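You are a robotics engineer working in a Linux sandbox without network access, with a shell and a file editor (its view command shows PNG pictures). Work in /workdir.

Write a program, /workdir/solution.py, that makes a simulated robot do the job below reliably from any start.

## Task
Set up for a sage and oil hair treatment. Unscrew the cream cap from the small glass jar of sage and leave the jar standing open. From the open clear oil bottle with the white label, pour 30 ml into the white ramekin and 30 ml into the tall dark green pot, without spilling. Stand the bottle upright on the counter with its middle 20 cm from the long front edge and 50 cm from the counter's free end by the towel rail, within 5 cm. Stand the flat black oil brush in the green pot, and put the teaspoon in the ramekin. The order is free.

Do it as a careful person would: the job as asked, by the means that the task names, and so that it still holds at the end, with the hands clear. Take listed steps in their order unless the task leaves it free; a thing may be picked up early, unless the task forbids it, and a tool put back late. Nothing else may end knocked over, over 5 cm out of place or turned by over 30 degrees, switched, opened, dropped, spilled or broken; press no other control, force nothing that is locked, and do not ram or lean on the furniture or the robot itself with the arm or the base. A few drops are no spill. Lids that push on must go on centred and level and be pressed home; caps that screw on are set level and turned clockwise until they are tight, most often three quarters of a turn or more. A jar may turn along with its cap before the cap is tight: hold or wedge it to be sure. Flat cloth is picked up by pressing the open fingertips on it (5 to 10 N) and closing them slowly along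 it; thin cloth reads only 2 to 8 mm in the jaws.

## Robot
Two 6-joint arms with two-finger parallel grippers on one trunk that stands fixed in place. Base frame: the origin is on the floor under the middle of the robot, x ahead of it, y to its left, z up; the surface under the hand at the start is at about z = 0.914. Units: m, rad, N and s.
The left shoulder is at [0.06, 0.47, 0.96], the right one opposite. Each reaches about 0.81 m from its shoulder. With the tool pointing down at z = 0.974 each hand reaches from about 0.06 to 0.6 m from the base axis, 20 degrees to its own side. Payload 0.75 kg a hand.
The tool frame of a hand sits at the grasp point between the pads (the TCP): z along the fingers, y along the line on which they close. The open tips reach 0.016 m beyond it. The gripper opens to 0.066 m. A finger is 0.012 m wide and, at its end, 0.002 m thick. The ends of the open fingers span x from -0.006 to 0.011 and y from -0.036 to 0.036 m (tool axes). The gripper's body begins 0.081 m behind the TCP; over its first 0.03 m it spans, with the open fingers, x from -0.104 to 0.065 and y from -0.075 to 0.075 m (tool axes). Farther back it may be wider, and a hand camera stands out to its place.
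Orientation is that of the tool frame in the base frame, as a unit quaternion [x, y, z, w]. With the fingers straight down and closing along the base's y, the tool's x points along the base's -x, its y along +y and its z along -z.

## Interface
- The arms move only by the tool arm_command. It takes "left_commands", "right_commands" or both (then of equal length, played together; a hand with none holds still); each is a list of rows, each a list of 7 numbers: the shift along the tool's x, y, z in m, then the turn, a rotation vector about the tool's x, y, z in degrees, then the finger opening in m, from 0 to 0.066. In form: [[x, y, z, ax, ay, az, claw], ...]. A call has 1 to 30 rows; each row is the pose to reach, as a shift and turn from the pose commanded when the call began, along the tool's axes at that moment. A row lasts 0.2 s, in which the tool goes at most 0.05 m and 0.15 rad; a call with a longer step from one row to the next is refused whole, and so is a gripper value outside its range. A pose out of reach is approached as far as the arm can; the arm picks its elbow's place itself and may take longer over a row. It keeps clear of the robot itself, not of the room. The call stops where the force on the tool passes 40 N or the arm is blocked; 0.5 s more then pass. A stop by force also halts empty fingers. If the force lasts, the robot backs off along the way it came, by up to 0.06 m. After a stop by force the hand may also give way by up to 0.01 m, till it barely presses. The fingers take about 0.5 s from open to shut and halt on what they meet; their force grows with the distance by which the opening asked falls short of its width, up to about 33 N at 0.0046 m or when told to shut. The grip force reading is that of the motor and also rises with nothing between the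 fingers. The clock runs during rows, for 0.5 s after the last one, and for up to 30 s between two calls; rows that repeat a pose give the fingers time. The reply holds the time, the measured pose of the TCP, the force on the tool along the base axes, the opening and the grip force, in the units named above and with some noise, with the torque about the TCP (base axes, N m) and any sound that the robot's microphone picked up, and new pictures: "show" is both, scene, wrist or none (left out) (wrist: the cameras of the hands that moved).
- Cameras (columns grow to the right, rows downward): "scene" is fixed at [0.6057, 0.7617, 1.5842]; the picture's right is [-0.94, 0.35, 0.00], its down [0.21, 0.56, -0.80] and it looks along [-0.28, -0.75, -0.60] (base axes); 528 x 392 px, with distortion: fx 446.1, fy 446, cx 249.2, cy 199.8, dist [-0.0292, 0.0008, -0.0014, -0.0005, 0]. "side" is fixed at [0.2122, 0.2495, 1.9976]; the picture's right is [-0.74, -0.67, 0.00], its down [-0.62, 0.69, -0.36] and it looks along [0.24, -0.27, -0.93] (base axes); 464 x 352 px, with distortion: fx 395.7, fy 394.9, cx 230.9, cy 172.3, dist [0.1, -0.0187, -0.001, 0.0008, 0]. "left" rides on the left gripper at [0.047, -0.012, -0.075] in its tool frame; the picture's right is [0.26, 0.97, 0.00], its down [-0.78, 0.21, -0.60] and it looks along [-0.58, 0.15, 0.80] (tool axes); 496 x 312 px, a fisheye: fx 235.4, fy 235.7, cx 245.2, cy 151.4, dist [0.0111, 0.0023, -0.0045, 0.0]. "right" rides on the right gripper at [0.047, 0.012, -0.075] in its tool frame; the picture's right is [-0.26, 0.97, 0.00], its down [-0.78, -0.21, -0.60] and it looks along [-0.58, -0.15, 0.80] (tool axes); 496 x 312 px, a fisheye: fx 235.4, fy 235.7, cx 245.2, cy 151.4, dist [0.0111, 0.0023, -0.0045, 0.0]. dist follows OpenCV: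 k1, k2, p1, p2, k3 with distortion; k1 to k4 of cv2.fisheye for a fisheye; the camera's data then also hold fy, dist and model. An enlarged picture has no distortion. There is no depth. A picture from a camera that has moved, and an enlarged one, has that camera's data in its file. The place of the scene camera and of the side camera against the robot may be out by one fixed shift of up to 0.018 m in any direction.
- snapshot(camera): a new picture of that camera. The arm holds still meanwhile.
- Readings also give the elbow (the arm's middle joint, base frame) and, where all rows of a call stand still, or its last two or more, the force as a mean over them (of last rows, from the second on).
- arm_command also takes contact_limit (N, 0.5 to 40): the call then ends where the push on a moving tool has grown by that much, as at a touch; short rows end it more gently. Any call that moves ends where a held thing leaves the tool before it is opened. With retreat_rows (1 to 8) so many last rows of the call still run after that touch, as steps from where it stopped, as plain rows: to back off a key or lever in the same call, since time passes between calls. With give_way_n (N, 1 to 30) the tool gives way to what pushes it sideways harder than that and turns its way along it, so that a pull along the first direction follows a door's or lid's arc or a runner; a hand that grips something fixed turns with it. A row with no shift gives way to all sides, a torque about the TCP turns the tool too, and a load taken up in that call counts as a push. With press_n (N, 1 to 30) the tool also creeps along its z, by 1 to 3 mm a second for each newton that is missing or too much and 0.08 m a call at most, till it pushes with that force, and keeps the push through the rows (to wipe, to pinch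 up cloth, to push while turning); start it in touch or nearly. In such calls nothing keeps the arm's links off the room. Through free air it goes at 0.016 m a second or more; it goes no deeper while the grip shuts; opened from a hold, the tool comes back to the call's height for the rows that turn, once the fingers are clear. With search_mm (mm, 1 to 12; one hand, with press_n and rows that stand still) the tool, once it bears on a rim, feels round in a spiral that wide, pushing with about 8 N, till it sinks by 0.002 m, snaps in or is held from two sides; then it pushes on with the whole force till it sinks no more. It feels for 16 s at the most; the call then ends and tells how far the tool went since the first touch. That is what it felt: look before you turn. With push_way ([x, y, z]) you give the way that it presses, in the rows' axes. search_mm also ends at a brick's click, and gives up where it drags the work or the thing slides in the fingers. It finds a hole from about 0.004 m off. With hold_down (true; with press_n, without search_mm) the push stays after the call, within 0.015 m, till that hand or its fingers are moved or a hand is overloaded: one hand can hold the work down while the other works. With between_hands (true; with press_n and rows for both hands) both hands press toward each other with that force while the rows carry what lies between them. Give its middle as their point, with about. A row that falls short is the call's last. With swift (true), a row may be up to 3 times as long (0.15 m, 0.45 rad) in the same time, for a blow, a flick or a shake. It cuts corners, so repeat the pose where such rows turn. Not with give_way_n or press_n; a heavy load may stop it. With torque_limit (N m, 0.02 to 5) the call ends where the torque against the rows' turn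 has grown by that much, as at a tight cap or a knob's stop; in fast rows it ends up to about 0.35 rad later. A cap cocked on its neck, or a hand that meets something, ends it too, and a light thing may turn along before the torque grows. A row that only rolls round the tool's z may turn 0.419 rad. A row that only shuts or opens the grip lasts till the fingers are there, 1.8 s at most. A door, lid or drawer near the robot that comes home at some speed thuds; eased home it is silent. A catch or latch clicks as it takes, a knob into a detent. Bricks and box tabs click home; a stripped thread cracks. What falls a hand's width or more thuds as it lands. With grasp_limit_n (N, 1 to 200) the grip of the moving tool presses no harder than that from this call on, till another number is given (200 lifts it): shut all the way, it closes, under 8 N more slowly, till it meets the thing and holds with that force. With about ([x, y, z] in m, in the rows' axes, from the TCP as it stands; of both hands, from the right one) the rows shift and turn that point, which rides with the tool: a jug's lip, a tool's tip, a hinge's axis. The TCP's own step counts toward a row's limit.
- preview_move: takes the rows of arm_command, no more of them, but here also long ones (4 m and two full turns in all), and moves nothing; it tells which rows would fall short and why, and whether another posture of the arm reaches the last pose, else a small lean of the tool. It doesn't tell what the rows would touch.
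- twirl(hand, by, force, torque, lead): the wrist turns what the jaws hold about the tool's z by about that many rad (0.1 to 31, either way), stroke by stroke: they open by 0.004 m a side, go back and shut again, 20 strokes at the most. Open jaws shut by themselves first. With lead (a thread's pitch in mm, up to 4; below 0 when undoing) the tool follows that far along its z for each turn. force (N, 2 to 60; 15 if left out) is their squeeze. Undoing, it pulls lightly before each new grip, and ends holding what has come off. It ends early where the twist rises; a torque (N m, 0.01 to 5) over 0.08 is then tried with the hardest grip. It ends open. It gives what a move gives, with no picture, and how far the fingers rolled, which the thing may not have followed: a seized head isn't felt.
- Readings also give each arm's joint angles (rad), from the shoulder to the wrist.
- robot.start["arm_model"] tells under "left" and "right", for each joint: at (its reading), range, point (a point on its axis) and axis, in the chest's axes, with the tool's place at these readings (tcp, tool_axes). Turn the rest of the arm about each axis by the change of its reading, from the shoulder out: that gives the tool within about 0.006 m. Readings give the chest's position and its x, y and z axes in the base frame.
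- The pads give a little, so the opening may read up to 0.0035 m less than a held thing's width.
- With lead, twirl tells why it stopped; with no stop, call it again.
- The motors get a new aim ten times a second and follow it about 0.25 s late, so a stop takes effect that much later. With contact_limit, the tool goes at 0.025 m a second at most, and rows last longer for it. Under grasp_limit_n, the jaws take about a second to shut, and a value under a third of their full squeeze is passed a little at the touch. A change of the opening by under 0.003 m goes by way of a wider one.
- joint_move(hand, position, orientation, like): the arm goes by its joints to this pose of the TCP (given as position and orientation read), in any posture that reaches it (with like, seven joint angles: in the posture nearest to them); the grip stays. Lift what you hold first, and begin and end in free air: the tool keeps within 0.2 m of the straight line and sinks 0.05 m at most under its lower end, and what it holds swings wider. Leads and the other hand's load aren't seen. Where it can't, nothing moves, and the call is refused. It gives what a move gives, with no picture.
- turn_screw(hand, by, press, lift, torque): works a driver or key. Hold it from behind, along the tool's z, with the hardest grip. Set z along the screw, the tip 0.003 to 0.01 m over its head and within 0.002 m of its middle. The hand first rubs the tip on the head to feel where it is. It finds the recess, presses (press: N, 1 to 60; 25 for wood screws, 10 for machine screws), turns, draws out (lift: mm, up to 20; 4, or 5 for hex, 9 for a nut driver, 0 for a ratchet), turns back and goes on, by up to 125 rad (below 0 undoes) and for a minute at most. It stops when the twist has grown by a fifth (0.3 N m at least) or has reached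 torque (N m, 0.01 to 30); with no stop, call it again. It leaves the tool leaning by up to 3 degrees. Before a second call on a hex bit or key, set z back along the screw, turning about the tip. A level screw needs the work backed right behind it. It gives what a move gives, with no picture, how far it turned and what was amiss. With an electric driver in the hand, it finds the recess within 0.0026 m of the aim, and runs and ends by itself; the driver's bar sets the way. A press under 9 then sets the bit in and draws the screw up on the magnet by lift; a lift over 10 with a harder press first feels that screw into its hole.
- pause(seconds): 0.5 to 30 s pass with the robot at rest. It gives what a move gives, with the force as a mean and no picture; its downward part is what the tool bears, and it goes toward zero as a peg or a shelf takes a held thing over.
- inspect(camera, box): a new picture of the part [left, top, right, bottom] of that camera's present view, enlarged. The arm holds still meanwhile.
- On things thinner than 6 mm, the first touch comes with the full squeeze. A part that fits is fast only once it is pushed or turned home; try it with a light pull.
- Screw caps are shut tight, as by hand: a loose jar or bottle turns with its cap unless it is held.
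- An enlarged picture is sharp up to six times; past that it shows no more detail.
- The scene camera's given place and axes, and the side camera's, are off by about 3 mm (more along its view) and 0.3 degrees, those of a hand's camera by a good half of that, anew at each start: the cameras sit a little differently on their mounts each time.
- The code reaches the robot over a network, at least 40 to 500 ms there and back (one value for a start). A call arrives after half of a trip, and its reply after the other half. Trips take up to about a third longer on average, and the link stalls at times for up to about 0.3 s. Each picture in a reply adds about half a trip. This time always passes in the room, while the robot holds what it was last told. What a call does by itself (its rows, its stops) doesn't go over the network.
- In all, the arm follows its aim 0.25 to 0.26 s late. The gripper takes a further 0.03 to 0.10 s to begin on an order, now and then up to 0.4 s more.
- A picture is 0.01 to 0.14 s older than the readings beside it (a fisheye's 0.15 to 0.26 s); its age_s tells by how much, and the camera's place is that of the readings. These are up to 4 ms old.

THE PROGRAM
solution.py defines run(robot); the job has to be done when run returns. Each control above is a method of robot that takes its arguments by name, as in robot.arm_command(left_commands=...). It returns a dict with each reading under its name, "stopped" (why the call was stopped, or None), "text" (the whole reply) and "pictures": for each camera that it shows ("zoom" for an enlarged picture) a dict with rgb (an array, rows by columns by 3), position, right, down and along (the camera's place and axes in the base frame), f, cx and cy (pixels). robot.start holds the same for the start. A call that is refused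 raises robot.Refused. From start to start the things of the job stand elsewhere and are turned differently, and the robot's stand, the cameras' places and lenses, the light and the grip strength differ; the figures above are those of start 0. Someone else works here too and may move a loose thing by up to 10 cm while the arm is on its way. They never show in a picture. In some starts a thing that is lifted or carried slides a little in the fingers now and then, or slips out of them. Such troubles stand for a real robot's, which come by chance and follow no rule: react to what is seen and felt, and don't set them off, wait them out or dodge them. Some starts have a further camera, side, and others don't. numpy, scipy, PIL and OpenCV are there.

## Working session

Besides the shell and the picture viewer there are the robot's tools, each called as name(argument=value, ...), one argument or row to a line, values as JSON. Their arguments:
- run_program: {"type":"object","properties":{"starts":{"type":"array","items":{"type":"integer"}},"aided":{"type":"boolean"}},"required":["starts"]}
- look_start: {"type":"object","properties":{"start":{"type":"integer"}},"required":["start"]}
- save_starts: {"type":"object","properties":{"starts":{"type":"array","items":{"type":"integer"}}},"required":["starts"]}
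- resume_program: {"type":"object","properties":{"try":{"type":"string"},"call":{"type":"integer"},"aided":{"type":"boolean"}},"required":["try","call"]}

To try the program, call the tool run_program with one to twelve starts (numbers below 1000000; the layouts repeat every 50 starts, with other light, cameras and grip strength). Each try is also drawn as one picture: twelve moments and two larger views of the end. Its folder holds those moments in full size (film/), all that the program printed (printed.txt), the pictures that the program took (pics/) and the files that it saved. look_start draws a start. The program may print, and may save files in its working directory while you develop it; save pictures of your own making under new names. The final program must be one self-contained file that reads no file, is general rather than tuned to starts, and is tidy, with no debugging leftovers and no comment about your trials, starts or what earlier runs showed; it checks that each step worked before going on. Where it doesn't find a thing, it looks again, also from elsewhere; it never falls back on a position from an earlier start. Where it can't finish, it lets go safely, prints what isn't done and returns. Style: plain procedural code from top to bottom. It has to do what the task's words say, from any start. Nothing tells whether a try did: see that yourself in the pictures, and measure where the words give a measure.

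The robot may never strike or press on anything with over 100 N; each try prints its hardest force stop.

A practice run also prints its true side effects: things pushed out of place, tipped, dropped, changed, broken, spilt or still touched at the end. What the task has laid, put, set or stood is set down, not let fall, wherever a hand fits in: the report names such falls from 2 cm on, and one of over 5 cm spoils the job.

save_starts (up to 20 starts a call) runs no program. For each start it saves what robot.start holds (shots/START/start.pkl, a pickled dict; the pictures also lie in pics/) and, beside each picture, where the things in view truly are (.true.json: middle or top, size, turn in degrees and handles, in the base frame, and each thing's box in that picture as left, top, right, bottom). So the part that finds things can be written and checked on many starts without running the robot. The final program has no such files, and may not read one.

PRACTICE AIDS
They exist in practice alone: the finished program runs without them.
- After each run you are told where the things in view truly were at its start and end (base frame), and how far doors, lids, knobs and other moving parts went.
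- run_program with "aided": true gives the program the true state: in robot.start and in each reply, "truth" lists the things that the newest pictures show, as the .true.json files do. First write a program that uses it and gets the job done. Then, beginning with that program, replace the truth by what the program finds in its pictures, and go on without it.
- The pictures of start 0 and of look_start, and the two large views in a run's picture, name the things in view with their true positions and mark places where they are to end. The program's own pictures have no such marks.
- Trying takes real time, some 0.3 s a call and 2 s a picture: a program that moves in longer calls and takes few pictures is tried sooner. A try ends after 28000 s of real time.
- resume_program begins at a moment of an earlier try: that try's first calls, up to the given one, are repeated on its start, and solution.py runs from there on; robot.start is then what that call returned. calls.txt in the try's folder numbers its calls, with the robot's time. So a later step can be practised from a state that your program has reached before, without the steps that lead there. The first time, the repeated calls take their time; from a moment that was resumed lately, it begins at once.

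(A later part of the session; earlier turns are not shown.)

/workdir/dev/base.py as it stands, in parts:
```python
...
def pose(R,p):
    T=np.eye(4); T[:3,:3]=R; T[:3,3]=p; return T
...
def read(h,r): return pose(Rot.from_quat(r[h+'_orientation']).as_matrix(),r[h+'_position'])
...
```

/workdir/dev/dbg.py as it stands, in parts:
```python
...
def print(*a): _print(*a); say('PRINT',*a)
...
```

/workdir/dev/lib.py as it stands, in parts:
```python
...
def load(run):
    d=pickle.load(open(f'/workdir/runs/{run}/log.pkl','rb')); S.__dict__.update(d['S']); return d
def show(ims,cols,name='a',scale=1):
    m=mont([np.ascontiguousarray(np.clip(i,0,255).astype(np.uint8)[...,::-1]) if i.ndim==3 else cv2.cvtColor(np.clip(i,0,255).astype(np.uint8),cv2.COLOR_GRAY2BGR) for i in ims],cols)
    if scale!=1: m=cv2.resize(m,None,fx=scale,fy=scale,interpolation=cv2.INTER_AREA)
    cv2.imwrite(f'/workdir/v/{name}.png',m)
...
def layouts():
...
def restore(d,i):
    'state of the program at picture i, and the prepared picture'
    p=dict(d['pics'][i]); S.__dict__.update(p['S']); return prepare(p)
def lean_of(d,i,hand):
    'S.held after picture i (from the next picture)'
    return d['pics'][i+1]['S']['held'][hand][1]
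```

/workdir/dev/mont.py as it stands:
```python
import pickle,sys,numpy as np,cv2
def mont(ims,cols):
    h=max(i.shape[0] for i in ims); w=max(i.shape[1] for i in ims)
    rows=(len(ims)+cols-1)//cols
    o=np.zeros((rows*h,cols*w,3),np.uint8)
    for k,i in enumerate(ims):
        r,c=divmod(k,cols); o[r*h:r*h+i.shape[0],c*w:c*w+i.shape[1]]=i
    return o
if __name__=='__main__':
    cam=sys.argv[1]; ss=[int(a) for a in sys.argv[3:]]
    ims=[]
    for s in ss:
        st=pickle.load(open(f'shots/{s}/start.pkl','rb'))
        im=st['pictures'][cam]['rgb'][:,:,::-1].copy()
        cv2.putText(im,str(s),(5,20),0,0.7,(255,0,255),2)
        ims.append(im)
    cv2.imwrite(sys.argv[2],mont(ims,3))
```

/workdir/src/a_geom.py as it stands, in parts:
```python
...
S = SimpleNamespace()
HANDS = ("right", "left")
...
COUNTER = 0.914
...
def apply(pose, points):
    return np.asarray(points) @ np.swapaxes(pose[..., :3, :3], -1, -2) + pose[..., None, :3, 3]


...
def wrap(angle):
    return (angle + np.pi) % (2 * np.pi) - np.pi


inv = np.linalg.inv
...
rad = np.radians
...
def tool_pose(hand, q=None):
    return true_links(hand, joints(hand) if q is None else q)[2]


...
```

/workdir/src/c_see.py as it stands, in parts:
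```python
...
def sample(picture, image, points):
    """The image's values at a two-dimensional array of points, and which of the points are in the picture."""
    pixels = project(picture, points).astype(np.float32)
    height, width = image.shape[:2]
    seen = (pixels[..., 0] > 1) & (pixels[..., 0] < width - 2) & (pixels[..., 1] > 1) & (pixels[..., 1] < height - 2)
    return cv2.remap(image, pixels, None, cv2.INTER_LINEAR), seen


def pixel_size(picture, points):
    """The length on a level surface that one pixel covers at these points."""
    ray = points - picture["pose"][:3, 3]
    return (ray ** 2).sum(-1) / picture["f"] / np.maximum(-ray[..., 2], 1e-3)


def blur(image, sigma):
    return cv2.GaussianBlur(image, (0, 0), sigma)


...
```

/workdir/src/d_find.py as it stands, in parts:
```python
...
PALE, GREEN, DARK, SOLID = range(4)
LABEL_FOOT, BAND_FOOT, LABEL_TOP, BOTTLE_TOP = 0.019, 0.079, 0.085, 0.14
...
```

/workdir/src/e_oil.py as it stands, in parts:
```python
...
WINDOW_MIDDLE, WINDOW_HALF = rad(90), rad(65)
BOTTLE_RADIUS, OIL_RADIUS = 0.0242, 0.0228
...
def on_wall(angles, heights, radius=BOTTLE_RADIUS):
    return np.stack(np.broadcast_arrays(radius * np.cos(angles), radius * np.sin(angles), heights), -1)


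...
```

```bash
cd /workdir && cat dev/dbg.py dev/lib.py dev/mk.sh dev/plan.py dev/pl.sh
```

```text
# ======== debugging layer (not part of the final program)
import pickle, time as _time, sys as _sys, copy as _copy, os as _os
LOG=[]; TXT=[]; PICS=[]; TRUTH={}; CKPT={}
TN={'jar':'sage jar','open jar':'sage jar','bottle':'coconut oil bottle','ramekin':'oil dish','pot':'brush pot','brush':'oil brush','spoon':'teaspoon','cap':'spice jar lid'}
def say(*a):
    TXT.append(f"[{len(LOG)} p{len(PICS)-1} t{S.reply['clock']:.0f}] "+' '.join(np.array2string(x,precision=4,suppress_small=True,max_line_width=200) if isinstance(x,np.ndarray) else (f'{x:.3g}' if isinstance(x,(float,np.floating)) else str(x)) for x in a))
_print=print
def print(*a): _print(*a); say('PRINT',*a)
_call=call
def call(control,**arguments):
    t0=_time.time(); r=_call(control,**arguments)
    LOG.append(dict(control=control,args=arguments,r={k:v for k,v in r.items() if k!='pictures'},wall=_time.time()-t0))
    if control not in('snapshot','inspect'):
        ex=[l for l in r['text'].split('\n') if l.strip() and not l.startswith(('left_','right_','chest','clock','stops so far')) and 'allow' not in l]
        if ex: say('REPLY',control,' | '.join(ex)[:400])
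    if r.get('truth'): TRUTH.update({t['name']:t for t in r['truth']})
    return r
def state(): return _copy.deepcopy({k:v for k,v in vars(S).items() if k not in('robot','map','fixed','sightings','reply')})
def bare(p): return {k:v for k,v in p.items() if k not in('colours','plain','even','free')}
def keep(p):
    if p is not None:
        p['n']=len(LOG); p['i']=len(PICS); p['S']=dict(state(),reply={k:v for k,v in S.reply.items() if k not in('pictures','truth','text','arm_model')}); p['truth']=dict(TRUTH)
        f=_sys._getframe(2); p['why']=[]
        while f and f.f_code.co_name!='run': p['why'].append(f.f_code.co_name); f=f.f_back
        PICS.append(p)
        if len(PICS)>40:
            PICS[-40]=bare(PICS[-40])
    return p
_hp=hand_picture; _reg=register; _fp=fixed_picture
def hand_picture(hand): return keep(_hp(hand))
def fixed_picture(camera,points=None): return keep(_fp(camera,points))
def register(picture,search=False):
    a=picture['pose']; m=_reg(picture,search); j=untwist(inv(a)@picture['pose'])
    say('  reg',picture.get('camera'),round(m[0],2),int(m[1]),(j[:3]*1000).round(1),np.degrees(j[3:]).round(1)); return m
def off(name,pose):
    t=TRUTH.get(TN[name])
    if not t: return ''
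    c=apply(pose,[[0,0,{'brush':.004,'spoon':.007,'jar':.047}.get(name,HEIGHT.get(name,0)/2)]])[0]
    return f"true{((c-t['centre'])*1000).round().astype(int).tolist()} yaw{np.degrees(wrap(np.arctan2(pose[1,0],pose[0,0])-rad(t['yaw']))):.0f} tilt{np.degrees(np.arccos(np.clip(pose[2,2],-1,1))):.0f}/{t.get('tilt')}"
def wrapped(name,after):
    f=globals()[name]
    def g(*a,**k):
        before=state(); r=f(*a,**k); after(before,r,*a,**k); return r
    globals()[name]=g
def delta(a,b): j=untwist(inv(a)@b); return f"d{(j[:3]*1000).round(1).tolist()} r{np.degrees(j[3:]).round(1).tolist()}"
_fit=fit
def fit(name,views,*a):
    r=_fit(name,views,*a)
    if _sys._getframe(3).f_code.co_name not in('look_over','g') or _sys._getframe(1).f_code.co_name!='refit': say('   fit',name,[p.get('i') for p,_ in views][:3],r[1],r[2],delta(np.eye(4),r[0]))
    return r
wrapped('look_at',lambda b,r,name,hand: say('look_at',name,hand,delta(b['place'][name],S.place[name]),off(name,S.place[name])))
wrapped('look_in_hand',lambda b,r,hand: say('in_hand',hand,S.held[hand][0],delta(b['held'][hand][1],S.held[hand][1]),'gap',S.reply[hand+'_finger_gap'],off(S.held[hand][0],tool_pose(hand)@S.held[hand][1])))
wrapped('look_over',lambda b,r: say('look_over',[(n,delta(b['place'][n],S.place[n])) for n in S.place if n in b['place'] and not np.allclose(b['place'][n],S.place[n])]))
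wrapped('survey',lambda b,r: say('survey',S.edge,S.end,(np.array([S.edge+.135,S.end-.78])-TRUTH['counter front']['top'][:2]).round(3) if TRUTH else '',[n+' '+off(n,p) for n,p in S.place.items()],[np.degrees(S.error[h][:6]).round(1) for h in HANDS]))
wrapped('oil_level',lambda b,r,p,pose,low,high: say('LEVEL',r,low,high,'window',np.degrees(window_angle(inv(p['pose']@inv(p['mount']))@pose))))
wrapped('tip',lambda b,r,hand,tilt,side: say('TIP',hand,f'{np.degrees(tilt):.2f} {np.degrees(r):.2f}',S.poured))
wrapped('fingers',lambda b,r,hand,claw: say('fingers',hand,claw,r,'z',tool_pose(hand)[2,3]-COUNTER,'F',np.array(S.reply[hand+'_contact_force'])))
wrapped('glide',lambda b,r,hand,pose,**k: say(' glide',hand,r,((tool_pose(hand)[:3,3]-pose[:3,3])*1000).round(1)) if k.get('rounds') or not r else None)
wrapped('reach',lambda b,r,hand,*a: say('reach',hand,np.degrees(r[1][[0,-1]]).round().astype(int).tolist()))
wrapped('confirm',lambda b,r,name: say('confirm',name,delta(b['place'][name],S.place[name]),off(name,S.place[name])))
_attempt=attempt
def attempt(text,*a):
    import traceback
    say('=====',text); CKPT[len(LOG)]=dict(state(),sightings=_copy.deepcopy(S.sightings),text=text)
    if any(k in text for k in SKIP): return False
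    try: return _attempt(text,*a)
    except Exception:
        TXT.append(traceback.format_exc()); _print(traceback.format_exc()[-500:])
        try: recover()
        except Exception: TXT.append(traceback.format_exc())
    finally: open('trace.txt','w').write('\n'.join(TXT)+'\n')
_run=run
def run(robot):
    import traceback
    TRUTH.update({t['name']:t for t in robot.start.get('truth',[])})
    if NO_SIDE(robot): robot.start['pictures'].pop('side',None)
    t0=_time.time()
    try: _run(robot)
    except Exception:
        TXT.append(traceback.format_exc()); _print(traceback.format_exc()[-600:])
    TXT.append(f'real {_time.time()-t0:.0f} cpu {_time.process_time():.0f} poured {S.poured}')
    pickle.dump(dict(start=robot.start,log=LOG,pics=[bare(p) for p in PICS],ckpt=CKPT,S=dict(state(),sightings=S.sightings,fixed={c:bare(p) for c,p in S.fixed.items()}),map={c:v[:2] for c,v in S.map.items()}),open('log.pkl','wb'))
    open('trace.txt','w').write('\n'.join(TXT)+'\n')
SKIP=()
def NO_SIDE(robot): return False
# offline access to the library and to logged runs
import sys,pickle,json,os,glob,numpy as np,cv2
sys.path.insert(0,'/workdir/dev')
from mont import mont
for f in sorted(glob.glob('/workdir/src/[a-y]_*.py')): exec(compile(open(f).read(),f,'exec'))
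def load(run):
    d=pickle.load(open(f'/workdir/runs/{run}/log.pkl','rb')); S.__dict__.update(d['S']); return d
def show(ims,cols,name='a',scale=1):
    m=mont([np.ascontiguousarray(np.clip(i,0,255).astype(np.uint8)[...,::-1]) if i.ndim==3 else cv2.cvtColor(np.clip(i,0,255).astype(np.uint8),cv2.COLOR_GRAY2BGR) for i in ims],cols)
    if scale!=1: m=cv2.resize(m,None,fx=scale,fy=scale,interpolation=cv2.INTER_AREA)
    cv2.imwrite(f'/workdir/v/{name}.png',m)
def draw(im,pic,pts,col=(255,0,255),k=1):
    for u in project(pic,np.asarray(pts)).reshape(-1,2):
        if np.isfinite(u).all() and abs(u).max()<5000: cv2.circle(im,tuple(int(v) for v in np.round(((u+.5)*k-.5)*16)),8,col,-1,cv2.LINE_AA,4)
np.set_printoptions(precision=4,suppress=True,linewidth=170)
TN={'jar':'sage jar','bottle':'coconut oil bottle','ramekin':'oil dish','pot':'brush pot','brush':'oil brush','spoon':'teaspoon','cap':'spice jar lid'}
SHOTS=sorted(int(n) for n in os.listdir('/workdir/shots'))
def shot(n):
    st=pickle.load(open(f'/workdir/shots/{n}/start.pkl','rb')); T={}; B={}
    for c in ('side','scene'):
        th=json.load(open(f'/workdir/shots/{n}/pics/000_{c}.true.json'))['things']; T.update({t['name']:t for t in th}); B[c]={t['name']:t['box'] for t in th if 'box' in t}
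    P={c:dict(p,camera=c,pose=camera_pose(p)) for c,p in st['pictures'].items()}
    return st,T,B,P
def ring(r,z,n=24):
    a=np.arange(n)*2*np.pi/n; return np.c_[r*np.cos(a),r*np.sin(a),np.full(n,z)]
def fix_shift(T,B,P):
    'moves the fixed cameras so that the true boxes fit'
    for c in B:
        def res(x):
            out=[]
            for k in ('jar','bottle','ramekin','pot','cap'):
                if TN[k] in B[c]:
                    t=T[TN[k]]; sx,sy,sz=np.array(t['size'])/2
                    pts=apply(shift(t['centre'])@spin(2,rad(t['yaw'])),np.array(combos([-sx,sx],[-sy,sy],[-sz,sz])).T)
                    u=project(dict(P[c],pose=shift(x)@P[c]['pose']),pts); b=np.array(B[c][TN[k]])
                    out+=list((u.min(0)+u.max(0))/2-(b[:2]+b[2:])/2)
            return np.r_[out,x/.01]
        x=least_squares(res,np.zeros(3),x_scale=.01,loss='soft_l1').x; P[c]['pose']=shift(x)@P[c]['pose']
def layouts():
    f='/workdir/dev/layouts.pkl'
    if not os.path.exists(f):
        L=[]
        for n in range(50):
            st,T,B,P=shot(n); e=T['counter front']['top']
            L.append(dict(edge=e[0]-.135,end=e[1]+.78,place={k:np.r_[T[TN[k]]['centre'][:2],rad(T[TN[k]]['yaw'])] for k in TN if k!='cap'}))
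        pickle.dump(L,open(f,'wb'))
    return pickle.load(open(f,'rb'))
def restore(d,i):
    'state of the program at picture i, and the prepared picture'
    p=dict(d['pics'][i]); S.__dict__.update(p['S']); return prepare(p)
def lean_of(d,i,hand):
    'S.held after picture i (from the next picture)'
    return d['pics'][i+1]['S']['held'][hand][1]
#!/bin/bash
# mk.sh [extra dev file]: debug build;  mk.sh final: the plain program
cd /workdir
if [ "$1" = final ]; then cat src/[a-y]_*.py > solution.py; else cat src/[a-y]_*.py dev/dbg.py ${1:+dev/$1.py} > solution.py; fi
python3 -m py_compile solution.py; python3 -m pyflakes solution.py 2>/dev/null | head; date
# kinematic dry run of the task layer with perfect perception: python3 dev/plan.py first last [verbose]
exec(open('/workdir/dev/lib.py').read())
import time,io,contextlib,traceback
class Fake:
    class Refused(Exception): pass
    def __init__(s):
        s.start=pickle.load(open('/workdir/shots/0/start.pkl','rb'))
        s.r={k:v for k,v in s.start.items() if k not in('pictures','arm_model')}; s.r['text']=''; s.calls=0; s.width=.04
        s.q={h:np.array(s.r[h+'_joint angles'])[[0,1,3,4,5,6]]*JOINT_SIGN[h] for h in HANDS}
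    def arm_command(s,**kw):
        s.calls+=1
        for h in HANDS:
            rows=kw.get(h+'_commands')
            if not rows: continue
            assert len(rows)<=30
            T0=links(SHOULDER[h],s.q[h])[2]; P=T0
            for row in rows:
                T=T0@twist(np.r_[row[:3],np.radians(row[3:6])]); d=untwist(inv(P)@T); P=T
                assert norm(d[:3])<=.05 and norm(d[3:])<=.15,d
                s.q[h]=nearest(solve_links(SHOULDER[h],T),s.q[h]); assert not np.isnan(s.q[h]).any()
            s.r=dict(s.r); q=s.q[h]*JOINT_SIGN[h]; s.r[h+'_joint angles']=[q[0],q[1],0,*q[2:]]; s.r[h+'_position']=T[:3,3]; s.r[h+'_orientation']=Rotation.from_matrix(T[:3,:3]).as_quat()
            s.r[h+'_finger_gap']=rows[-1][6] or s.width; s.r['clock']+=.2*len(rows)+.5
        return s.r
    def pause(s,seconds): s.r['clock']+=seconds; return s.r
    def twirl(s,**kw): s.r['clock']+=20; return s.r
DEAD_BAND=DEAD_BAND*1e-9
def sag(q): return np.zeros(6)
def survey():
    S.edge,S.end=L['edge'],L['end']
    for k,(x,y,yaw) in L['place'].items(): S.place[k]=shift(x,y,COUNTER)@spin(2,yaw*(k!='bottle'))
def look_at(name,hand):
    S.robot.width=WIDTH[name]-.002
    if name=='bottle' and not S.label_known: S.label_known=True; S.place[name]=S.place[name]@spin(2,YAW)
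def look_in_hand(hand): pass
def look_over(): pass
def hand_picture(hand): pass
def close_ups(name): return []
def track(name,p): return True
def oil_level(p,pose,low,high): return .0785 if S.level is None else None
_reach=reach
def reach(hand,plan,look,claw=None):
    n=[0]
    def lk(): n[0]+=1; look()
    b,q=_reach(hand,plan,lk,claw); who=sys._getframe(1).f_code.co_name
    if who=='lower': who=sys._getframe(2).f_code.co_name
    if who=='grasp': who='g_'+sys._getframe(1).f_locals['name']
    if n[0]: EV.append(f"{hand[0].upper()}{who[:9]}:{plan()[0][b]:.1f}"+'*'*(n[0]-1)); 
    if VERB: print(hand,who,np.degrees(q[[0,-1]]).round())
    return b,q
VERB=len(sys.argv)>3
for n in range(int(sys.argv[1]),int(sys.argv[2])+1):
    L=layouts()[n%50]; YAW=np.random.default_rng(n).uniform(0,6.28) if n>=50 else L['place']['bottle'][2]; EV=[]; t0=time.time(); out=io.StringIO(); vars(S).clear(); R=Fake()
    try:
        with contextlib.redirect_stdout(sys.stdout if VERB else out): run(R)
    except Exception: EV.append(traceback.format_exc()[-500:])
    print(n,f"{R.r['clock']:.0f}s {time.time()-t0:.0f}c",' '.join(EV),' '.join(dict.fromkeys(out.getvalue().split('\n')))[:300],flush=True)
export OMP_NUM_THREADS=1 OPENBLAS_NUM_THREADS=1; cd /workdir
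o=${1:-0}
(timeout 570 python3 dev/plan.py $o $((o+24)) > v/o1.txt 2>&1) & timeout 570 python3 dev/plan.py $((o+25)) $((o+49)) > v/o2.txt 2>&1; wait; cat v/o1.txt v/o2.txt > v/plan.txt
python3 - <<'E'
import re,collections,numpy as np
D=collections.defaultdict(list); T=[]
for l in open('/workdir/v/plan.txt'):
    m=re.match(r'(\d+) (\d+)s (\d+)c',l)
    if not m: print(l[:200].rstrip()); continue
    T.append([int(m[2]),int(m[3])])
    for k,c in re.findall(r' ([RL]\w+):(-?[\d.]+)',l): D[k].append((float(c),int(m[1])))
    if 'While' in l or 'Trace' in l: print(m[1],re.sub(r'While trying to |Not done[^.]*\.','',l[l.find('While') if 'While' in l else 0:])[:200].rstrip())
print(np.percentile(T,[0,50,100],axis=0).T)
for k in sorted(D): v=sorted(D[k]); print(k.ljust(11),len(v),v[len(v)//2][0],v[-4:])
E
```

```bash
cd /workdir && python3 - <<'E'
exec(open('/workdir/dev/lib.py').read())
L=layouts()
for k in L[0]['place']:
    a=np.array([[l['place'][k][0],l['place'][k][1],l['place'][k][0]-l['edge'],l['end']-l['place'][k][1]] for l in L])
    print(k,a.min(0).round(2),a.max(0).round(2))
import matplotlib
E
grep -vE '  reg |   fit ' runs/009_start3/trace.txt | sed -n '/unscrew/,/stand the brush/p' | cut -c1-330 | head -40
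```

```text
jar [ 0.35 -0.4   0.08  0.48] [ 0.61 -0.12  0.27  0.72]
bottle [ 0.44 -0.25  0.18  0.4 ] [ 0.62 -0.02  0.22  0.61]
ramekin [ 0.41 -0.11  0.09  0.24] [0.64 0.12 0.27 0.39]
pot [ 0.33 -0.03  0.08  0.1 ] [0.64 0.26 0.26 0.36]
brush [0.29 0.12 0.04 0.07] [0.62 0.34 0.25 0.16]
spoon [ 0.3  -0.15  0.02  0.2 ] [0.53 0.18 0.14 0.48]
[205 p56 t354] ===== unscrew the jar's cap
[207 p57 t357] look_at jar right d[0.2, 0.5, 0.0] r[0.0, 0.0, 0.0] true[-3, -7, 0] yaw1 tilt0/0
[207 p57 t357] reach right [[19, 9, 81, -1, 64, 6], [18, 16, 84, -1, 54, 6]]
[220 p57 t372]  glide right True [ 0.3 -1.8 -2.6]
[221 p57 t373] fingers right 0 0.0426 z 0.0906 F [14.2  4.7  3.2]
[224 p58 t376] in_hand right jar d[0.2, 1.3, 0.9] r[-0.1, -0.0, 0.2] gap 0.0426 true[-3, -7, 1] yaw1 tilt0/1
[227 p59 t382] in_hand right jar d[-0.4, 0.2, 0.8] r[0.1, 0.0, -0.3] gap 0.0426 true[-1, -5, 0] yaw1 tilt0/1
[229 p61 t382] look_over []
[229 p61 t382] reach right [[50, 11, 84, -3, 58, 8], [50, 12, 89, -3, 53, 8]]
[240 p61 t394]  glide right True [0.1 1.7 2.7]
[241 p61 t396] fingers right 0.066 0.0658 z 0.0869 F [0.5 1.2 5.4]
[243 p61 t403] REPLY arm_command left hand out of reach, approached as far as the arm can: row 15 (row 15: the arm can't take that pose from this posture; short by 0.033 m and 0.087 rad)
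[247 p62 t410] look_at jar left d[5.7, 3.7, 0.0] r[0.0, 0.0, 0.0] true[6, -2, 0] yaw-30 tilt0/0
[247 p62 t410] reach left [[-81, 44, 85, -62, -65, 50], [-75, 50, 71, -61, -57, 55]]
[255 p62 t420]  glide left True [ 0.3  0.8 -5.5]
[256 p62 t422] fingers left 0 0.0358 z 0.0345 F [ 2.5 -6.8 -0.5]
[258 p63 t424] look_at jar right d[-6.6, -2.1, 0.0] r[0.0, 0.0, 0.0] true[-1, -6, -1] yaw-30 tilt0/0
[258 p63 t424] reach right [[49, 32, 44, 0, 102, -9], [49, 30, 55, 0, 93, -9]]
[263 p63 t431]  glide right True [-0.3  0.3  0.7]
[264 p63 t433] fingers right 0 0.0437 z 0.101 F [10.5 12.1  2.6]
[265 p63 t465] REPLY twirl stopped: the force on the tool changed by as much as was asked; the commanded pose is now the measured one | fingers rolled: -2.443 | strokes: 2
[267 p64 t468] REPLY twirl fingers rolled: 0.0 | strokes: 0 | stopped: the jaws are shut, and hold nothing
[269 p65 t470] fingers right 0 0 z 0.142 F [ 0.2  0.9 -1.2]
[270 p65 t472] PRINT While trying to unscrew the jar's cap: the cap slipped out of the fingers.
[271 p65 t474] fingers left 0.0608 0.0609 z 0.038 F [ 2.4 -3.1 -0.4]
[274 p65 t481] REPLY arm_command left hand out of reach, approached as far as the arm can: row 11 (row 11: the arm can't take that pose from this posture; short by 0.009 m and 0.017 rad)
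[277 p65 t490] fingers right 0.025 0.0252 z 0.183 F [5.2 7.4 9.2]
[281 p67 t498] look_over []
[286 p70 t507] look_at jar left d[7.0, 5.1, 0.0] r[0.0, 0.0, 0.0] true[7, 0, 0] yaw-30 tilt0/0
[286 p70 t507] reach left [[-81, 43, 86, -62, -65, 49], [-74, 50, 72, -61, -57, 54]]
[293 p70 t517]  glide left True [ 0.3 -0.5 -1. ]
[294 p70 t518] fingers left 0 0.0357 z 0.0397 F [-6.7 16.6  5.7]
[297 p71 t523] look_at jar right d[-5.9, -2.9, 0.0] r[0.0, 0.0, 0.0] true[0, -6, 0] yaw-31 tilt0/0
[297 p71 t523] reach right [[49, 33, 43, 0, 102, 21], [49, 31, 54, 0, 93, 21]]
[310 p71 t537]  glide right True [ 1.1 -0.5 -0.7]
[311 p71 t539] fingers right 0 0.0442 z 0.0997 F [4.5 4.5 9.4]
[312 p71 t570] REPLY twirl stopped: the force on the tool changed by as much as was asked; the commanded pose is now the measured one | fingers rolled: -2.967 | strokes: 2
[314 p72 t573] REPLY twirl fingers rolled: 0.0 | strokes: 0 | stopped: the jaws are shut, and hold nothing
[316 p73 t575] fingers right 0 0 z 0.15 F [12.8 16.3  8.6]
[316 p73 t575] PRINT While trying to unscrew the jar's cap: a straight move is out of reach.Traceback (most recent call last):
  File "<stdin>", line 6, in <module>
ModuleNotFoundError: No module named 'matplotlib'
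```

View /workdir/start0/pics/000_scene.png

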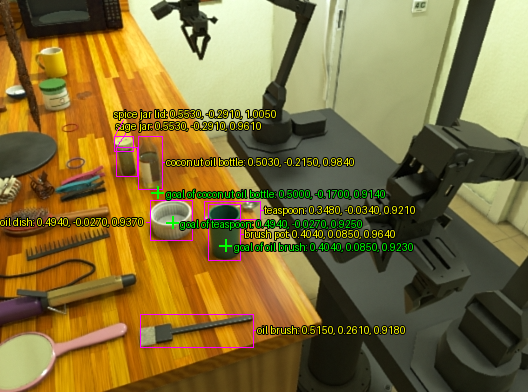

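```bash
cd /workdir && python3 - <<'E'
exec(open('/workdir/dev/lib.py').read())
ims=[]
for run,ids in (('009_start0',(22,26,34)),('009_start3',(22,35,39))):
    d=load(run)
    print(run,[(p['i'],p['camera'][0]) for p in d['pics'] if p['why'] and 'look_in_hand' in p['why'][:2] and 'bottle' in [v[0] for v in p['S']['held'].values()]],[(p['i'],p['camera'][0]) for p in d['pics'] if 'look_at' in p['why'][:2] and p['camera'] in HANDS])
    for i in ids: ims.append(d['pics'][i]['rgb'])
show(ims,3)
E
```

```text
009_start0 [(21, 'r'), (22, 'r'), (23, 'r'), (26, 'r'), (27, 'r'), (30, 'r'), (31, 'r'), (34, 'r'), (35, 'r'), (38, 'r'), (44, 'r'), (45, 'r'), (48, 'r'), (54, 'r'), (55, 'r'), (58, 'r'), (64, 'r'), (65, 'r')] [(20, 'r'), (43, 'r'), (53, 'r'), (63, 'r'), (70, 'r'), (77, 'r'), (82, 'l'), (83, 'r'), (96, 'l'), (97, 'r'), (110, 'l'), (111, 'r'), (116, 'l'), (126, 'l')]
009_start3 [(21, 'r'), (22, 'r'), (23, 'r'), (26, 'r'), (27, 'r'), (31, 'l'), (32, 'l'), (35, 'l'), (36, 'l'), (39, 'l'), (40, 'l'), (44, 'r'), (45, 'r')] [(20, 'r'), (30, 'l'), (43, 'r'), (50, 'r'), (57, 'r'), (62, 'l'), (63, 'r'), (70, 'l'), (71, 'r'), (78, 'r'), (85, 'l'), (95, 'l'), (105, 'l')]
```

View /workdir/v/a.png

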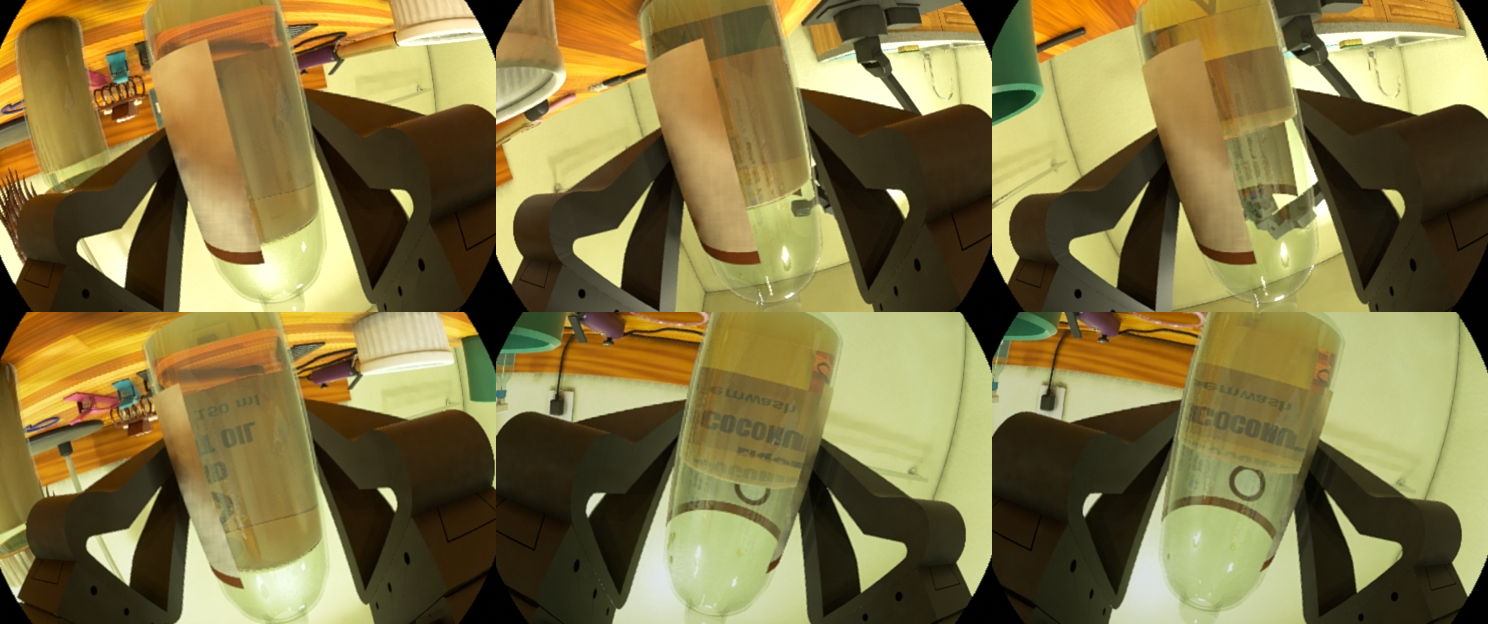

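```bash
cd /workdir && python3 - <<'E'
exec(open('/workdir/dev/lib.py').read())
d=load('009_start3')
print([(p['i'],p['camera'],p['why'][0]) for p in d['pics'][77:100]])
P=d['pics']
ims=[P[i]['rgb'] for i in (62,70,78,85,86,87)]
ims=[cv2.resize(i,(496,312)) for i in ims]
show(ims,3)
E
```

```text
[(77, 'side', 'search'), (78, 'right', 'look_at'), (79, 'right', 'look_in_hand'), (80, 'right', 'look_in_hand'), (81, 'scene', 'look_over'), (82, 'side', 'look_over'), (83, 'scene', 'look_over'), (84, 'side', 'look_over'), (85, 'left', 'look_at'), (86, 'left', 'look_in_hand'), (87, 'left', 'look_in_hand'), (88, 'scene', '<genexpr>'), (89, 'side', '<genexpr>'), (90, 'left', 'look_in_hand'), (91, 'scene', 'look_over'), (92, 'side', 'look_over'), (93, 'scene', 'look_over'), (94, 'side', 'look_over'), (95, 'left', 'look_at'), (96, 'left', 'look_in_hand'), (97, 'left', 'look_in_hand'), (98, 'scene', '<genexpr>'), (99, 'side', '<genexpr>')]
```

View /workdir/v/a.png

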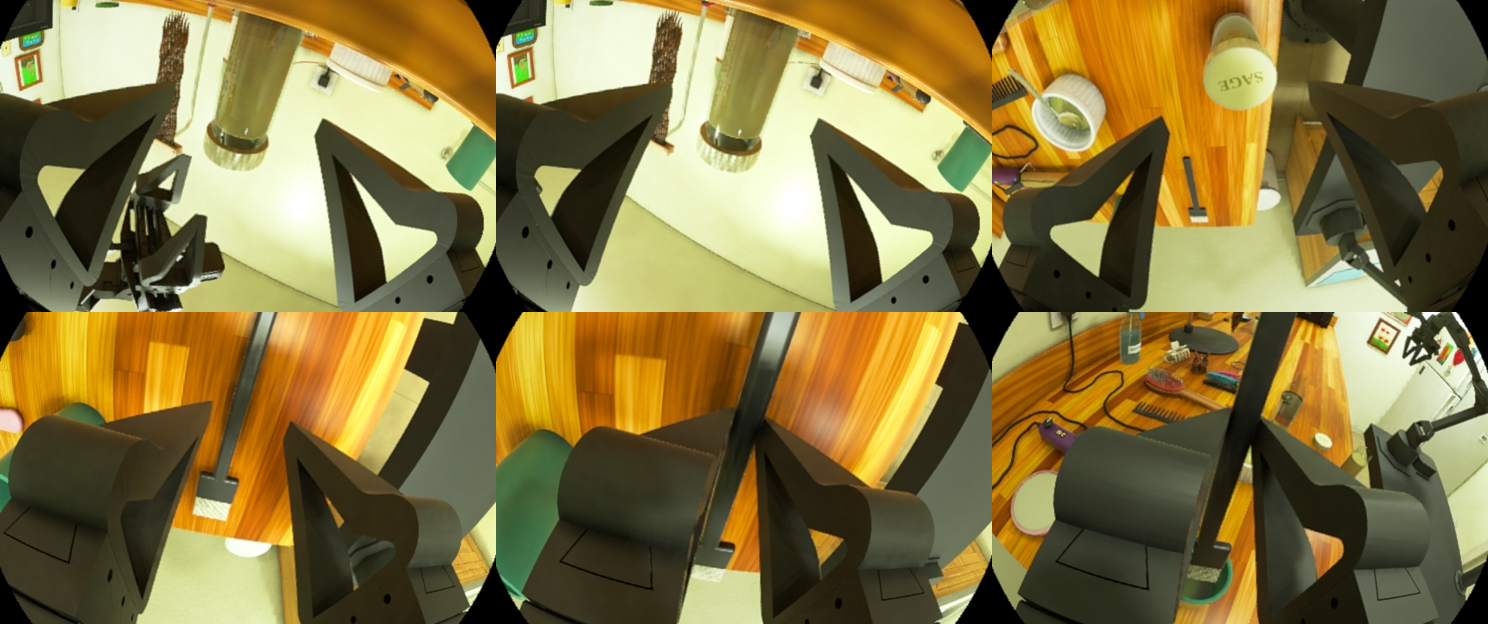

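```bash
cd /workdir && export OMP_NUM_THREADS=1 && python3 - <<'E'
exec(open('/workdir/dev/lib.py').read())
ims=[]
for run in ('009_start0','009_start3'):
    d=load(run); T={t['name']:t for t in d['start']['truth']}; e=T['counter front']['top']; edge,end=e[0]-.135,e[1]+.78
    print(run,edge,end,S.edge,S.end,[l for l in open(f'runs/{run}/trace.txt') if 'survey' in l][0][:420])
    for i in range(6,18):
        p=restore(d,i)
        out=[]
        for ax in (0,1):
            u=np.arange(-40,41)*.001; v=np.arange(-.4,end-.02,.004) if ax==0 else np.arange(edge+.02,edge+.3,.004)
            U,V=np.meshgrid(u,v); pts=np.stack([edge+U,V,0*U+COUNTER] if ax==0 else [V,end-U,0*U+COUNTER],-1)
            im,seen=sample(p,np.dstack([p['colours'][...,SOLID],p['free']]),pts); ok=(seen&(im[...,1]>.9)&(pixel_size(p,pts)<.004)).all(1)
            if ok.sum()>8:
                prof=np.median(im[ok,:,0],0); k=np.cumsum(prof-.5).argmax(); out.append(f"{'xy'[ax]} {u[k]*1e3:+.0f} n{ok.sum()} px{np.median(pixel_size(p,pts)[ok])*1e3:.1f}")
                ims.append(cv2.resize(sample(p,p['rgb'],pts)[0][ok],(162,200)))
        print(i,p['camera'],p['pose'][:3,3].round(2),out)
show(ims,9)
E
```

```text
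009_start0 0.3 0.33 0.3145 0.3245 [36 p19 t72] survey 0.315 0.325 [ 0.015 -0.006] ['pot true[-2, 1, 0] yaw174 tilt0/0', 'ramekin true[-2, 0, 0] yaw139 tilt0/0', 'jar true[-1, 0, 0] yaw-159 tilt0/0', 'bottle true[-2, 0, 0] yaw-53 tilt0/0', 'brush true[-2, 0, 0] yaw0 tilt0/0', 'spoon true[-3, -1, 0] yaw-0 tilt0/0'] [array([ 0.2, -0.3,  0.5, -0. , -1.2, -0.2]), array([ 1.3, -0.6,  0.5, -3.6,  1.2,  3. ])]

6 right [ 0.29 -0.24  1.19] ['x +10 n16 px1.3']
7 right [ 0.39 -0.18  1.2 ] ['x +4 n46 px1.5']
8 right [ 0.36 -0.16  1.17] ['x +22 n23 px3.3']
9 right [ 0.5  -0.16  1.18] []
10 right [ 0.38 -0.12  1.2 ] []
11 right [ 0.37 -0.16  1.24] ['x +17 n92 px2.3']
12 left [0.29 0.25 1.2 ] ['x -5 n25 px1.3', 'y +4 n43 px1.6']
13 left [0.39 0.18 1.19] ['x -4 n30 px1.4', 'y +5 n45 px1.8']
14 left [0.36 0.16 1.17] ['x +10 n22 px3.4', 'y +5 n14 px2.3']
15 left [0.5  0.16 1.19] []
16 left [0.38 0.12 1.2 ] []
17 left [0.37 0.16 1.24] ['x +9 n89 px2.3', 'y +5 n49 px1.8']
009_start3 0.35 0.33 0.3585 0.3165 [36 p19 t75] survey 0.358 0.317 [ 0.009 -0.014] ['pot true[2, -2, 0] yaw21 tilt0/0', 'ramekin true[-1, -7, 0] yaw166 tilt0/0', 'jar true[-3, -7, 0] yaw1 tilt0/0', 'bottle true[-2, -6, 0] yaw-64 tilt0/0', 'brush true[1, -4, 0] yaw-1 tilt0/0', 'spoon true[1, -5, 0] yaw-0 tilt0/0'] [array([-0.5, -0.1,  0.1, -0. ,  1.9, -2.7]), array([ 1.9, -0. , -0.3, -7.4, -1.6, -1.9])]

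6 right [ 0.29 -0.25  1.2 ] ['x -11 n42 px1.3']
7 right [ 0.4  -0.19  1.2 ] ['x -5 n33 px1.3']
8 right [ 0.35 -0.17  1.17] ['x +27 n39 px3.0']
9 right [ 0.5  -0.17  1.19] []
10 right [ 0.38 -0.13  1.2 ] []
11 right [ 0.37 -0.17  1.24] ['x +0 n108 px1.9']
12 left [0.28 0.24 1.2 ] ['x -10 n58 px1.4', 'y +8 n37 px1.7']
13 left [0.4  0.18 1.19] ['x +1 n33 px1.3', 'y +10 n49 px1.9']
14 left [0.36 0.16 1.17] ['x -4 n37 px3.0', 'y +10 n22 px2.6']
15 left [0.5  0.16 1.18] []
16 left [0.38 0.11 1.2 ] ['y +11 n13 px2.8']
17 left [0.37 0.16 1.24] ['x +0 n94 px1.9', 'y +9 n36 px1.9']
```

View /workdir/v/a.png

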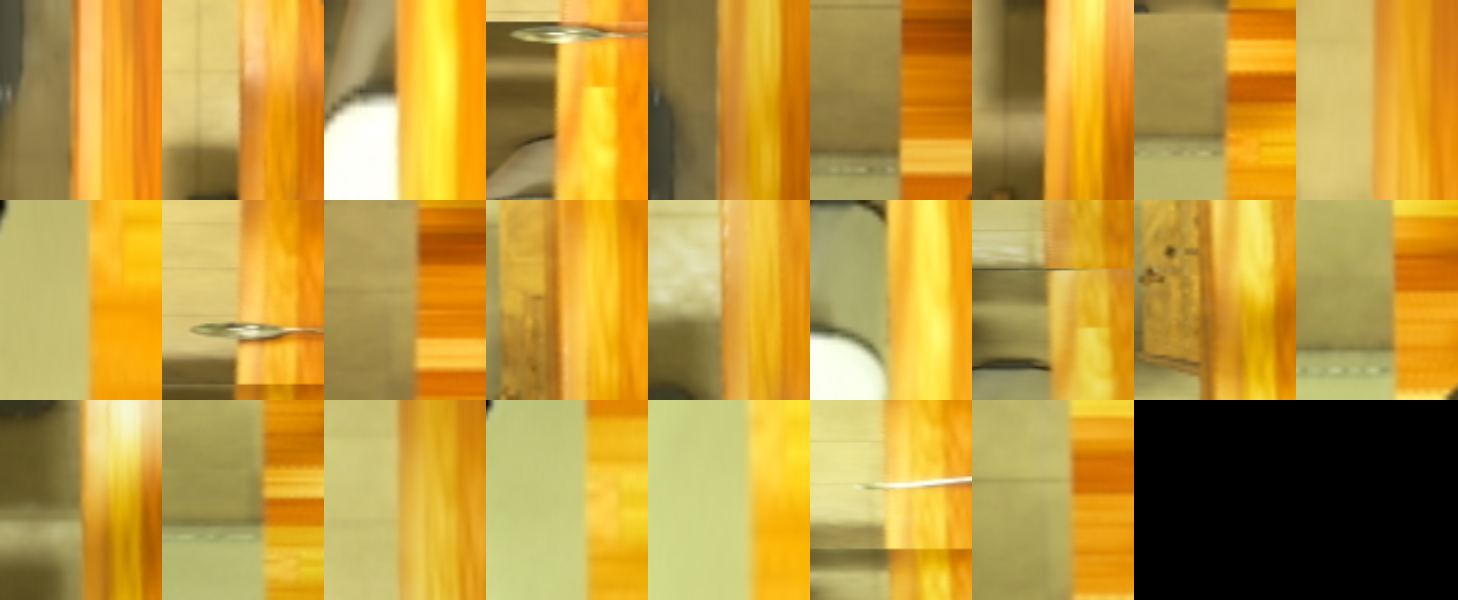

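```bash
cd /workdir && export OMP_NUM_THREADS=1 && cp -r src dev/src_bak2 && cat >> src/d_find.py <<'E'


def sharpen_counter(pictures):
    """Sets the counter's front edge and free end to the sharpest step from the floor's colour to the wood's."""
    inward, along = np.meshgrid(np.arange(-30, 31) * 0.001, np.arange(0.02, 0.7, 0.004))
    moves = []
    for x, y in ((inward, along), (0.4 * along, inward)):
        points = np.stack([S.edge + x, S.end - y, np.full(x.shape, COUNTER)], -1)
        blueness = np.zeros(x.shape[1])
        for picture in pictures:
            image, seen = sample(picture, np.dstack([picture["even"], picture["free"]]), points)
            rows = image[(seen & (image[..., 3] > 0.9) & (pixel_size(picture, points) < 0.004)).all(1)]
            blueness += np.minimum(rows[..., 2] / rows[..., 0], 0.8).sum(0)
        step = blueness[:-4] - blueness[4:]
        moves.append(inward[0, 2 + step.argmax()] * (step.max() > 2))
    S.edge, S.end = S.edge + moves[0], S.end - moves[1]
E
python3 - <<'E'
exec(open('/workdir/dev/lib.py').read())
for run in ('009_start0','009_start3'):
    d=load(run); T={t['name']:t for t in d['start']['truth']}; e=T['counter front']['top']; edge,end=e[0]-.135,e[1]+.78
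    e0=S.edge,S.end
    V=[restore(d,i) for i in range(6,18)]; S.edge,S.end=e0
    sharpen_counter(V); print(run,S.edge-edge,S.end-end)
E
python3 - <<'E'
exec(open('/workdir/dev/lib.py').read())
ims=[]
for run,ids in (('009_start0',(21,22,26,34,38,44)),('009_start3',(21,26,31,35,44,45))):
    d=load(run)
    for i in ids:
        p=restore(d,i); hand=p['camera']; pose=tool_pose(hand)@lean_of(d,i,hand)
        a=np.radians(np.arange(-80,80.1,.75)); eye=apply(inv(pose),[p['pose'][:3,3]])[0]; f=np.arctan2(eye[1],eye[0])
        z=np.arange(.11,0,-.0003)[:,None]
        im=sample(p,p['rgb'],apply(pose,on_wall(f+a,z)))[0].copy()
        for h in (LABEL_FOOT,BAND_FOOT,LABEL_TOP): im[int((.11-h)/.0003),::6]=(0,0,255)
        for e in WINDOW_MIDDLE+np.array([-1,1])*WINDOW_HALF:
            k=int((wrap(e-f)-a[0])/rad(.75))
            if 0<=k<len(a): im[::6,k]=(0,0,255)
        ims.append(im)
show(ims,6)
E
```

```text
009_start0 -0.004500000000000004 -0.005500000000000005
009_start3 -0.004500000000000004 -0.009500000000000008
```

View /workdir/v/a.png

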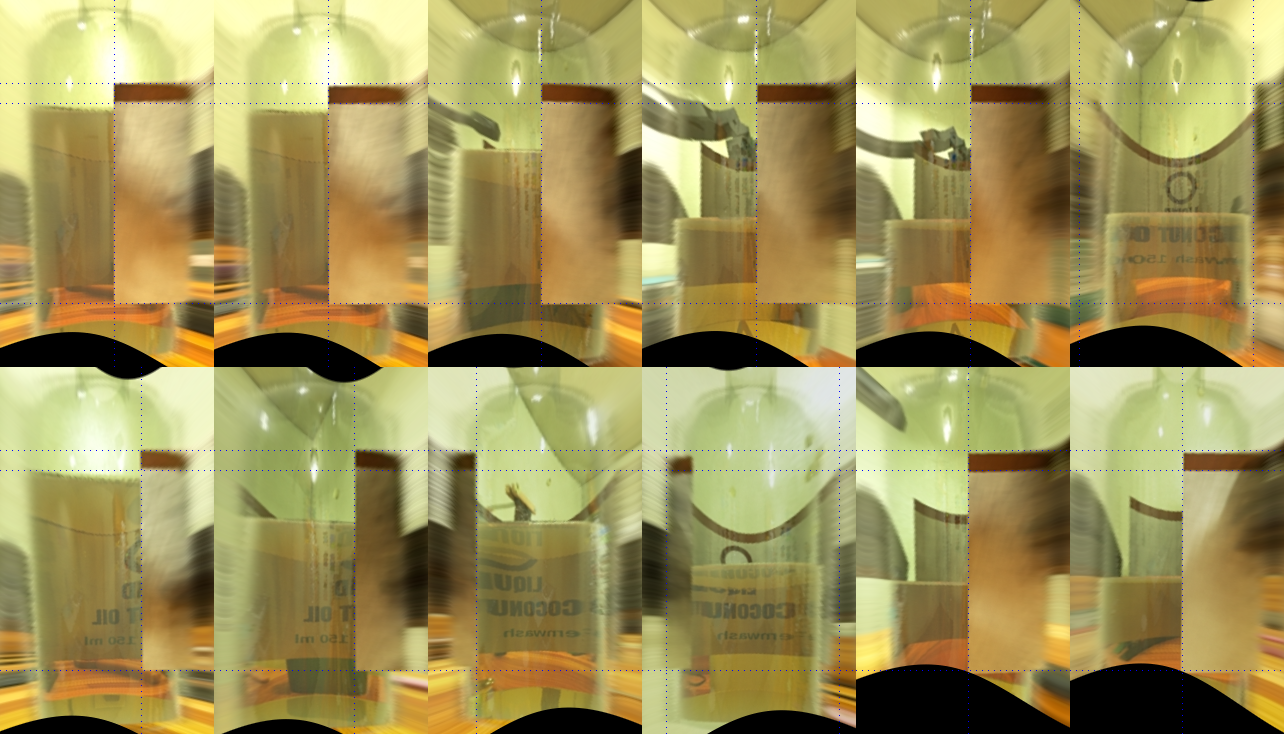

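```bash
cd /workdir && export OMP_NUM_THREADS=1 && cat > /tmp/lv.py <<'E'
exec(open('/workdir/dev/lib.py').read())
from scipy.signal import find_peaks
for run,ids in (('009_start0',(21,22,26,30,34,38,44)),('009_start3',(21,26,31,35,39,44,45))):
    d=load(run)
    for i in ids:
        p=restore(d,i); hand=p['camera']; pose=tool_pose(hand)@lean_of(d,i,hand)
        eye = apply(inv(pose), [p["pose"][:3, 3]])[0]
        angles = np.arctan2(eye[1], eye[0]) + rad(np.arange(-55, 56, 1.0))
        angles = angles[np.abs(wrap(angles - WINDOW_MIDDLE)) < WINDOW_HALF - rad(5)]
        levels = np.arange(.028,.092, 0.0002)
        points = apply(pose, on_wall(angles, 0.0, OIL_RADIUS))
        rise = (pose[2, 3] + levels[:, None] * pose[2, 2] - points[:, 2]) / pose[2, 2]
        wall = sample(p, np.log(p["even"] + 0.05), points + rise[..., None] * pose[:3, 2])[0]
        out=[]
        for w in ((1,-1,0),(1,-.5,-.5),(0,1,-1)):
            y=cv2.blur(wall@np.float32(w),(3,7)); step=np.median(y[:-10]-y[10:],1)
            k=find_peaks(step,distance=10)[0]; k=k[np.argsort(-step[k])][:2]
            out.append(' '.join(f'{levels[5+j]*1e3:.1f}:{step[j]:.3f}' for j in k))
        print(run[-1],i,' | '.join(out))
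E
python3 /tmp/lv.py
```

```text
0 21 78.8:0.085 35.4:0.016 | 79.6:0.114 75.6:0.032 | 80.4:0.076 76.0:0.036
0 22 78.0:0.090 34.8:0.017 | 78.6:0.119 73.0:0.029 | 79.2:0.071 74.8:0.036
0 26 66.0:0.085 59.4:0.021 | 65.8:0.100 61.4:0.036 | 63.0:0.041 66.4:0.027
0 30 59.6:0.063 55.2:0.027 | 59.0:0.065 56.2:0.049 | 57.0:0.056 84.2:0.015
0 34 45.4:0.077 42.2:0.041 | 44.0:0.102 75.2:0.039 | 43.4:0.106 75.2:0.037
0 38 45.6:0.086 42.2:0.047 | 69.2:0.090 45.6:0.070 | 69.2:0.114 43.6:0.090
0 44 47.0:0.072 30.6:0.071 | 37.4:0.116 30.6:0.108 | 37.4:0.099 44.8:0.074
3 21 78.2:0.073 33.4:0.016 | 79.4:0.150 75.6:0.031 | 80.0:0.231 75.8:0.040
3 26 64.6:0.100 57.2:0.021 | 64.6:0.088 61.8:0.038 | 62.8:0.048 59.8:0.031
3 31 29.2:0.077 35.6:0.073 | 35.4:0.141 29.2:0.107 | 35.6:0.137 63.4:0.080
3 35 51.4:0.080 34.4:0.055 | 34.4:0.122 51.4:0.110 | 34.2:0.129 47.2:0.093
3 39 48.0:0.075 44.8:0.062 | 35.6:0.112 44.8:0.110 | 35.2:0.129 45.4:0.107
3 44 46.2:0.080 68.6:0.049 | 46.4:0.087 68.4:0.079 | 29.2:0.086 68.2:0.040
3 45 47.0:0.128 44.4:0.049 | 46.8:0.177 67.8:0.072 | 45.8:0.163 68.0:0.051
```

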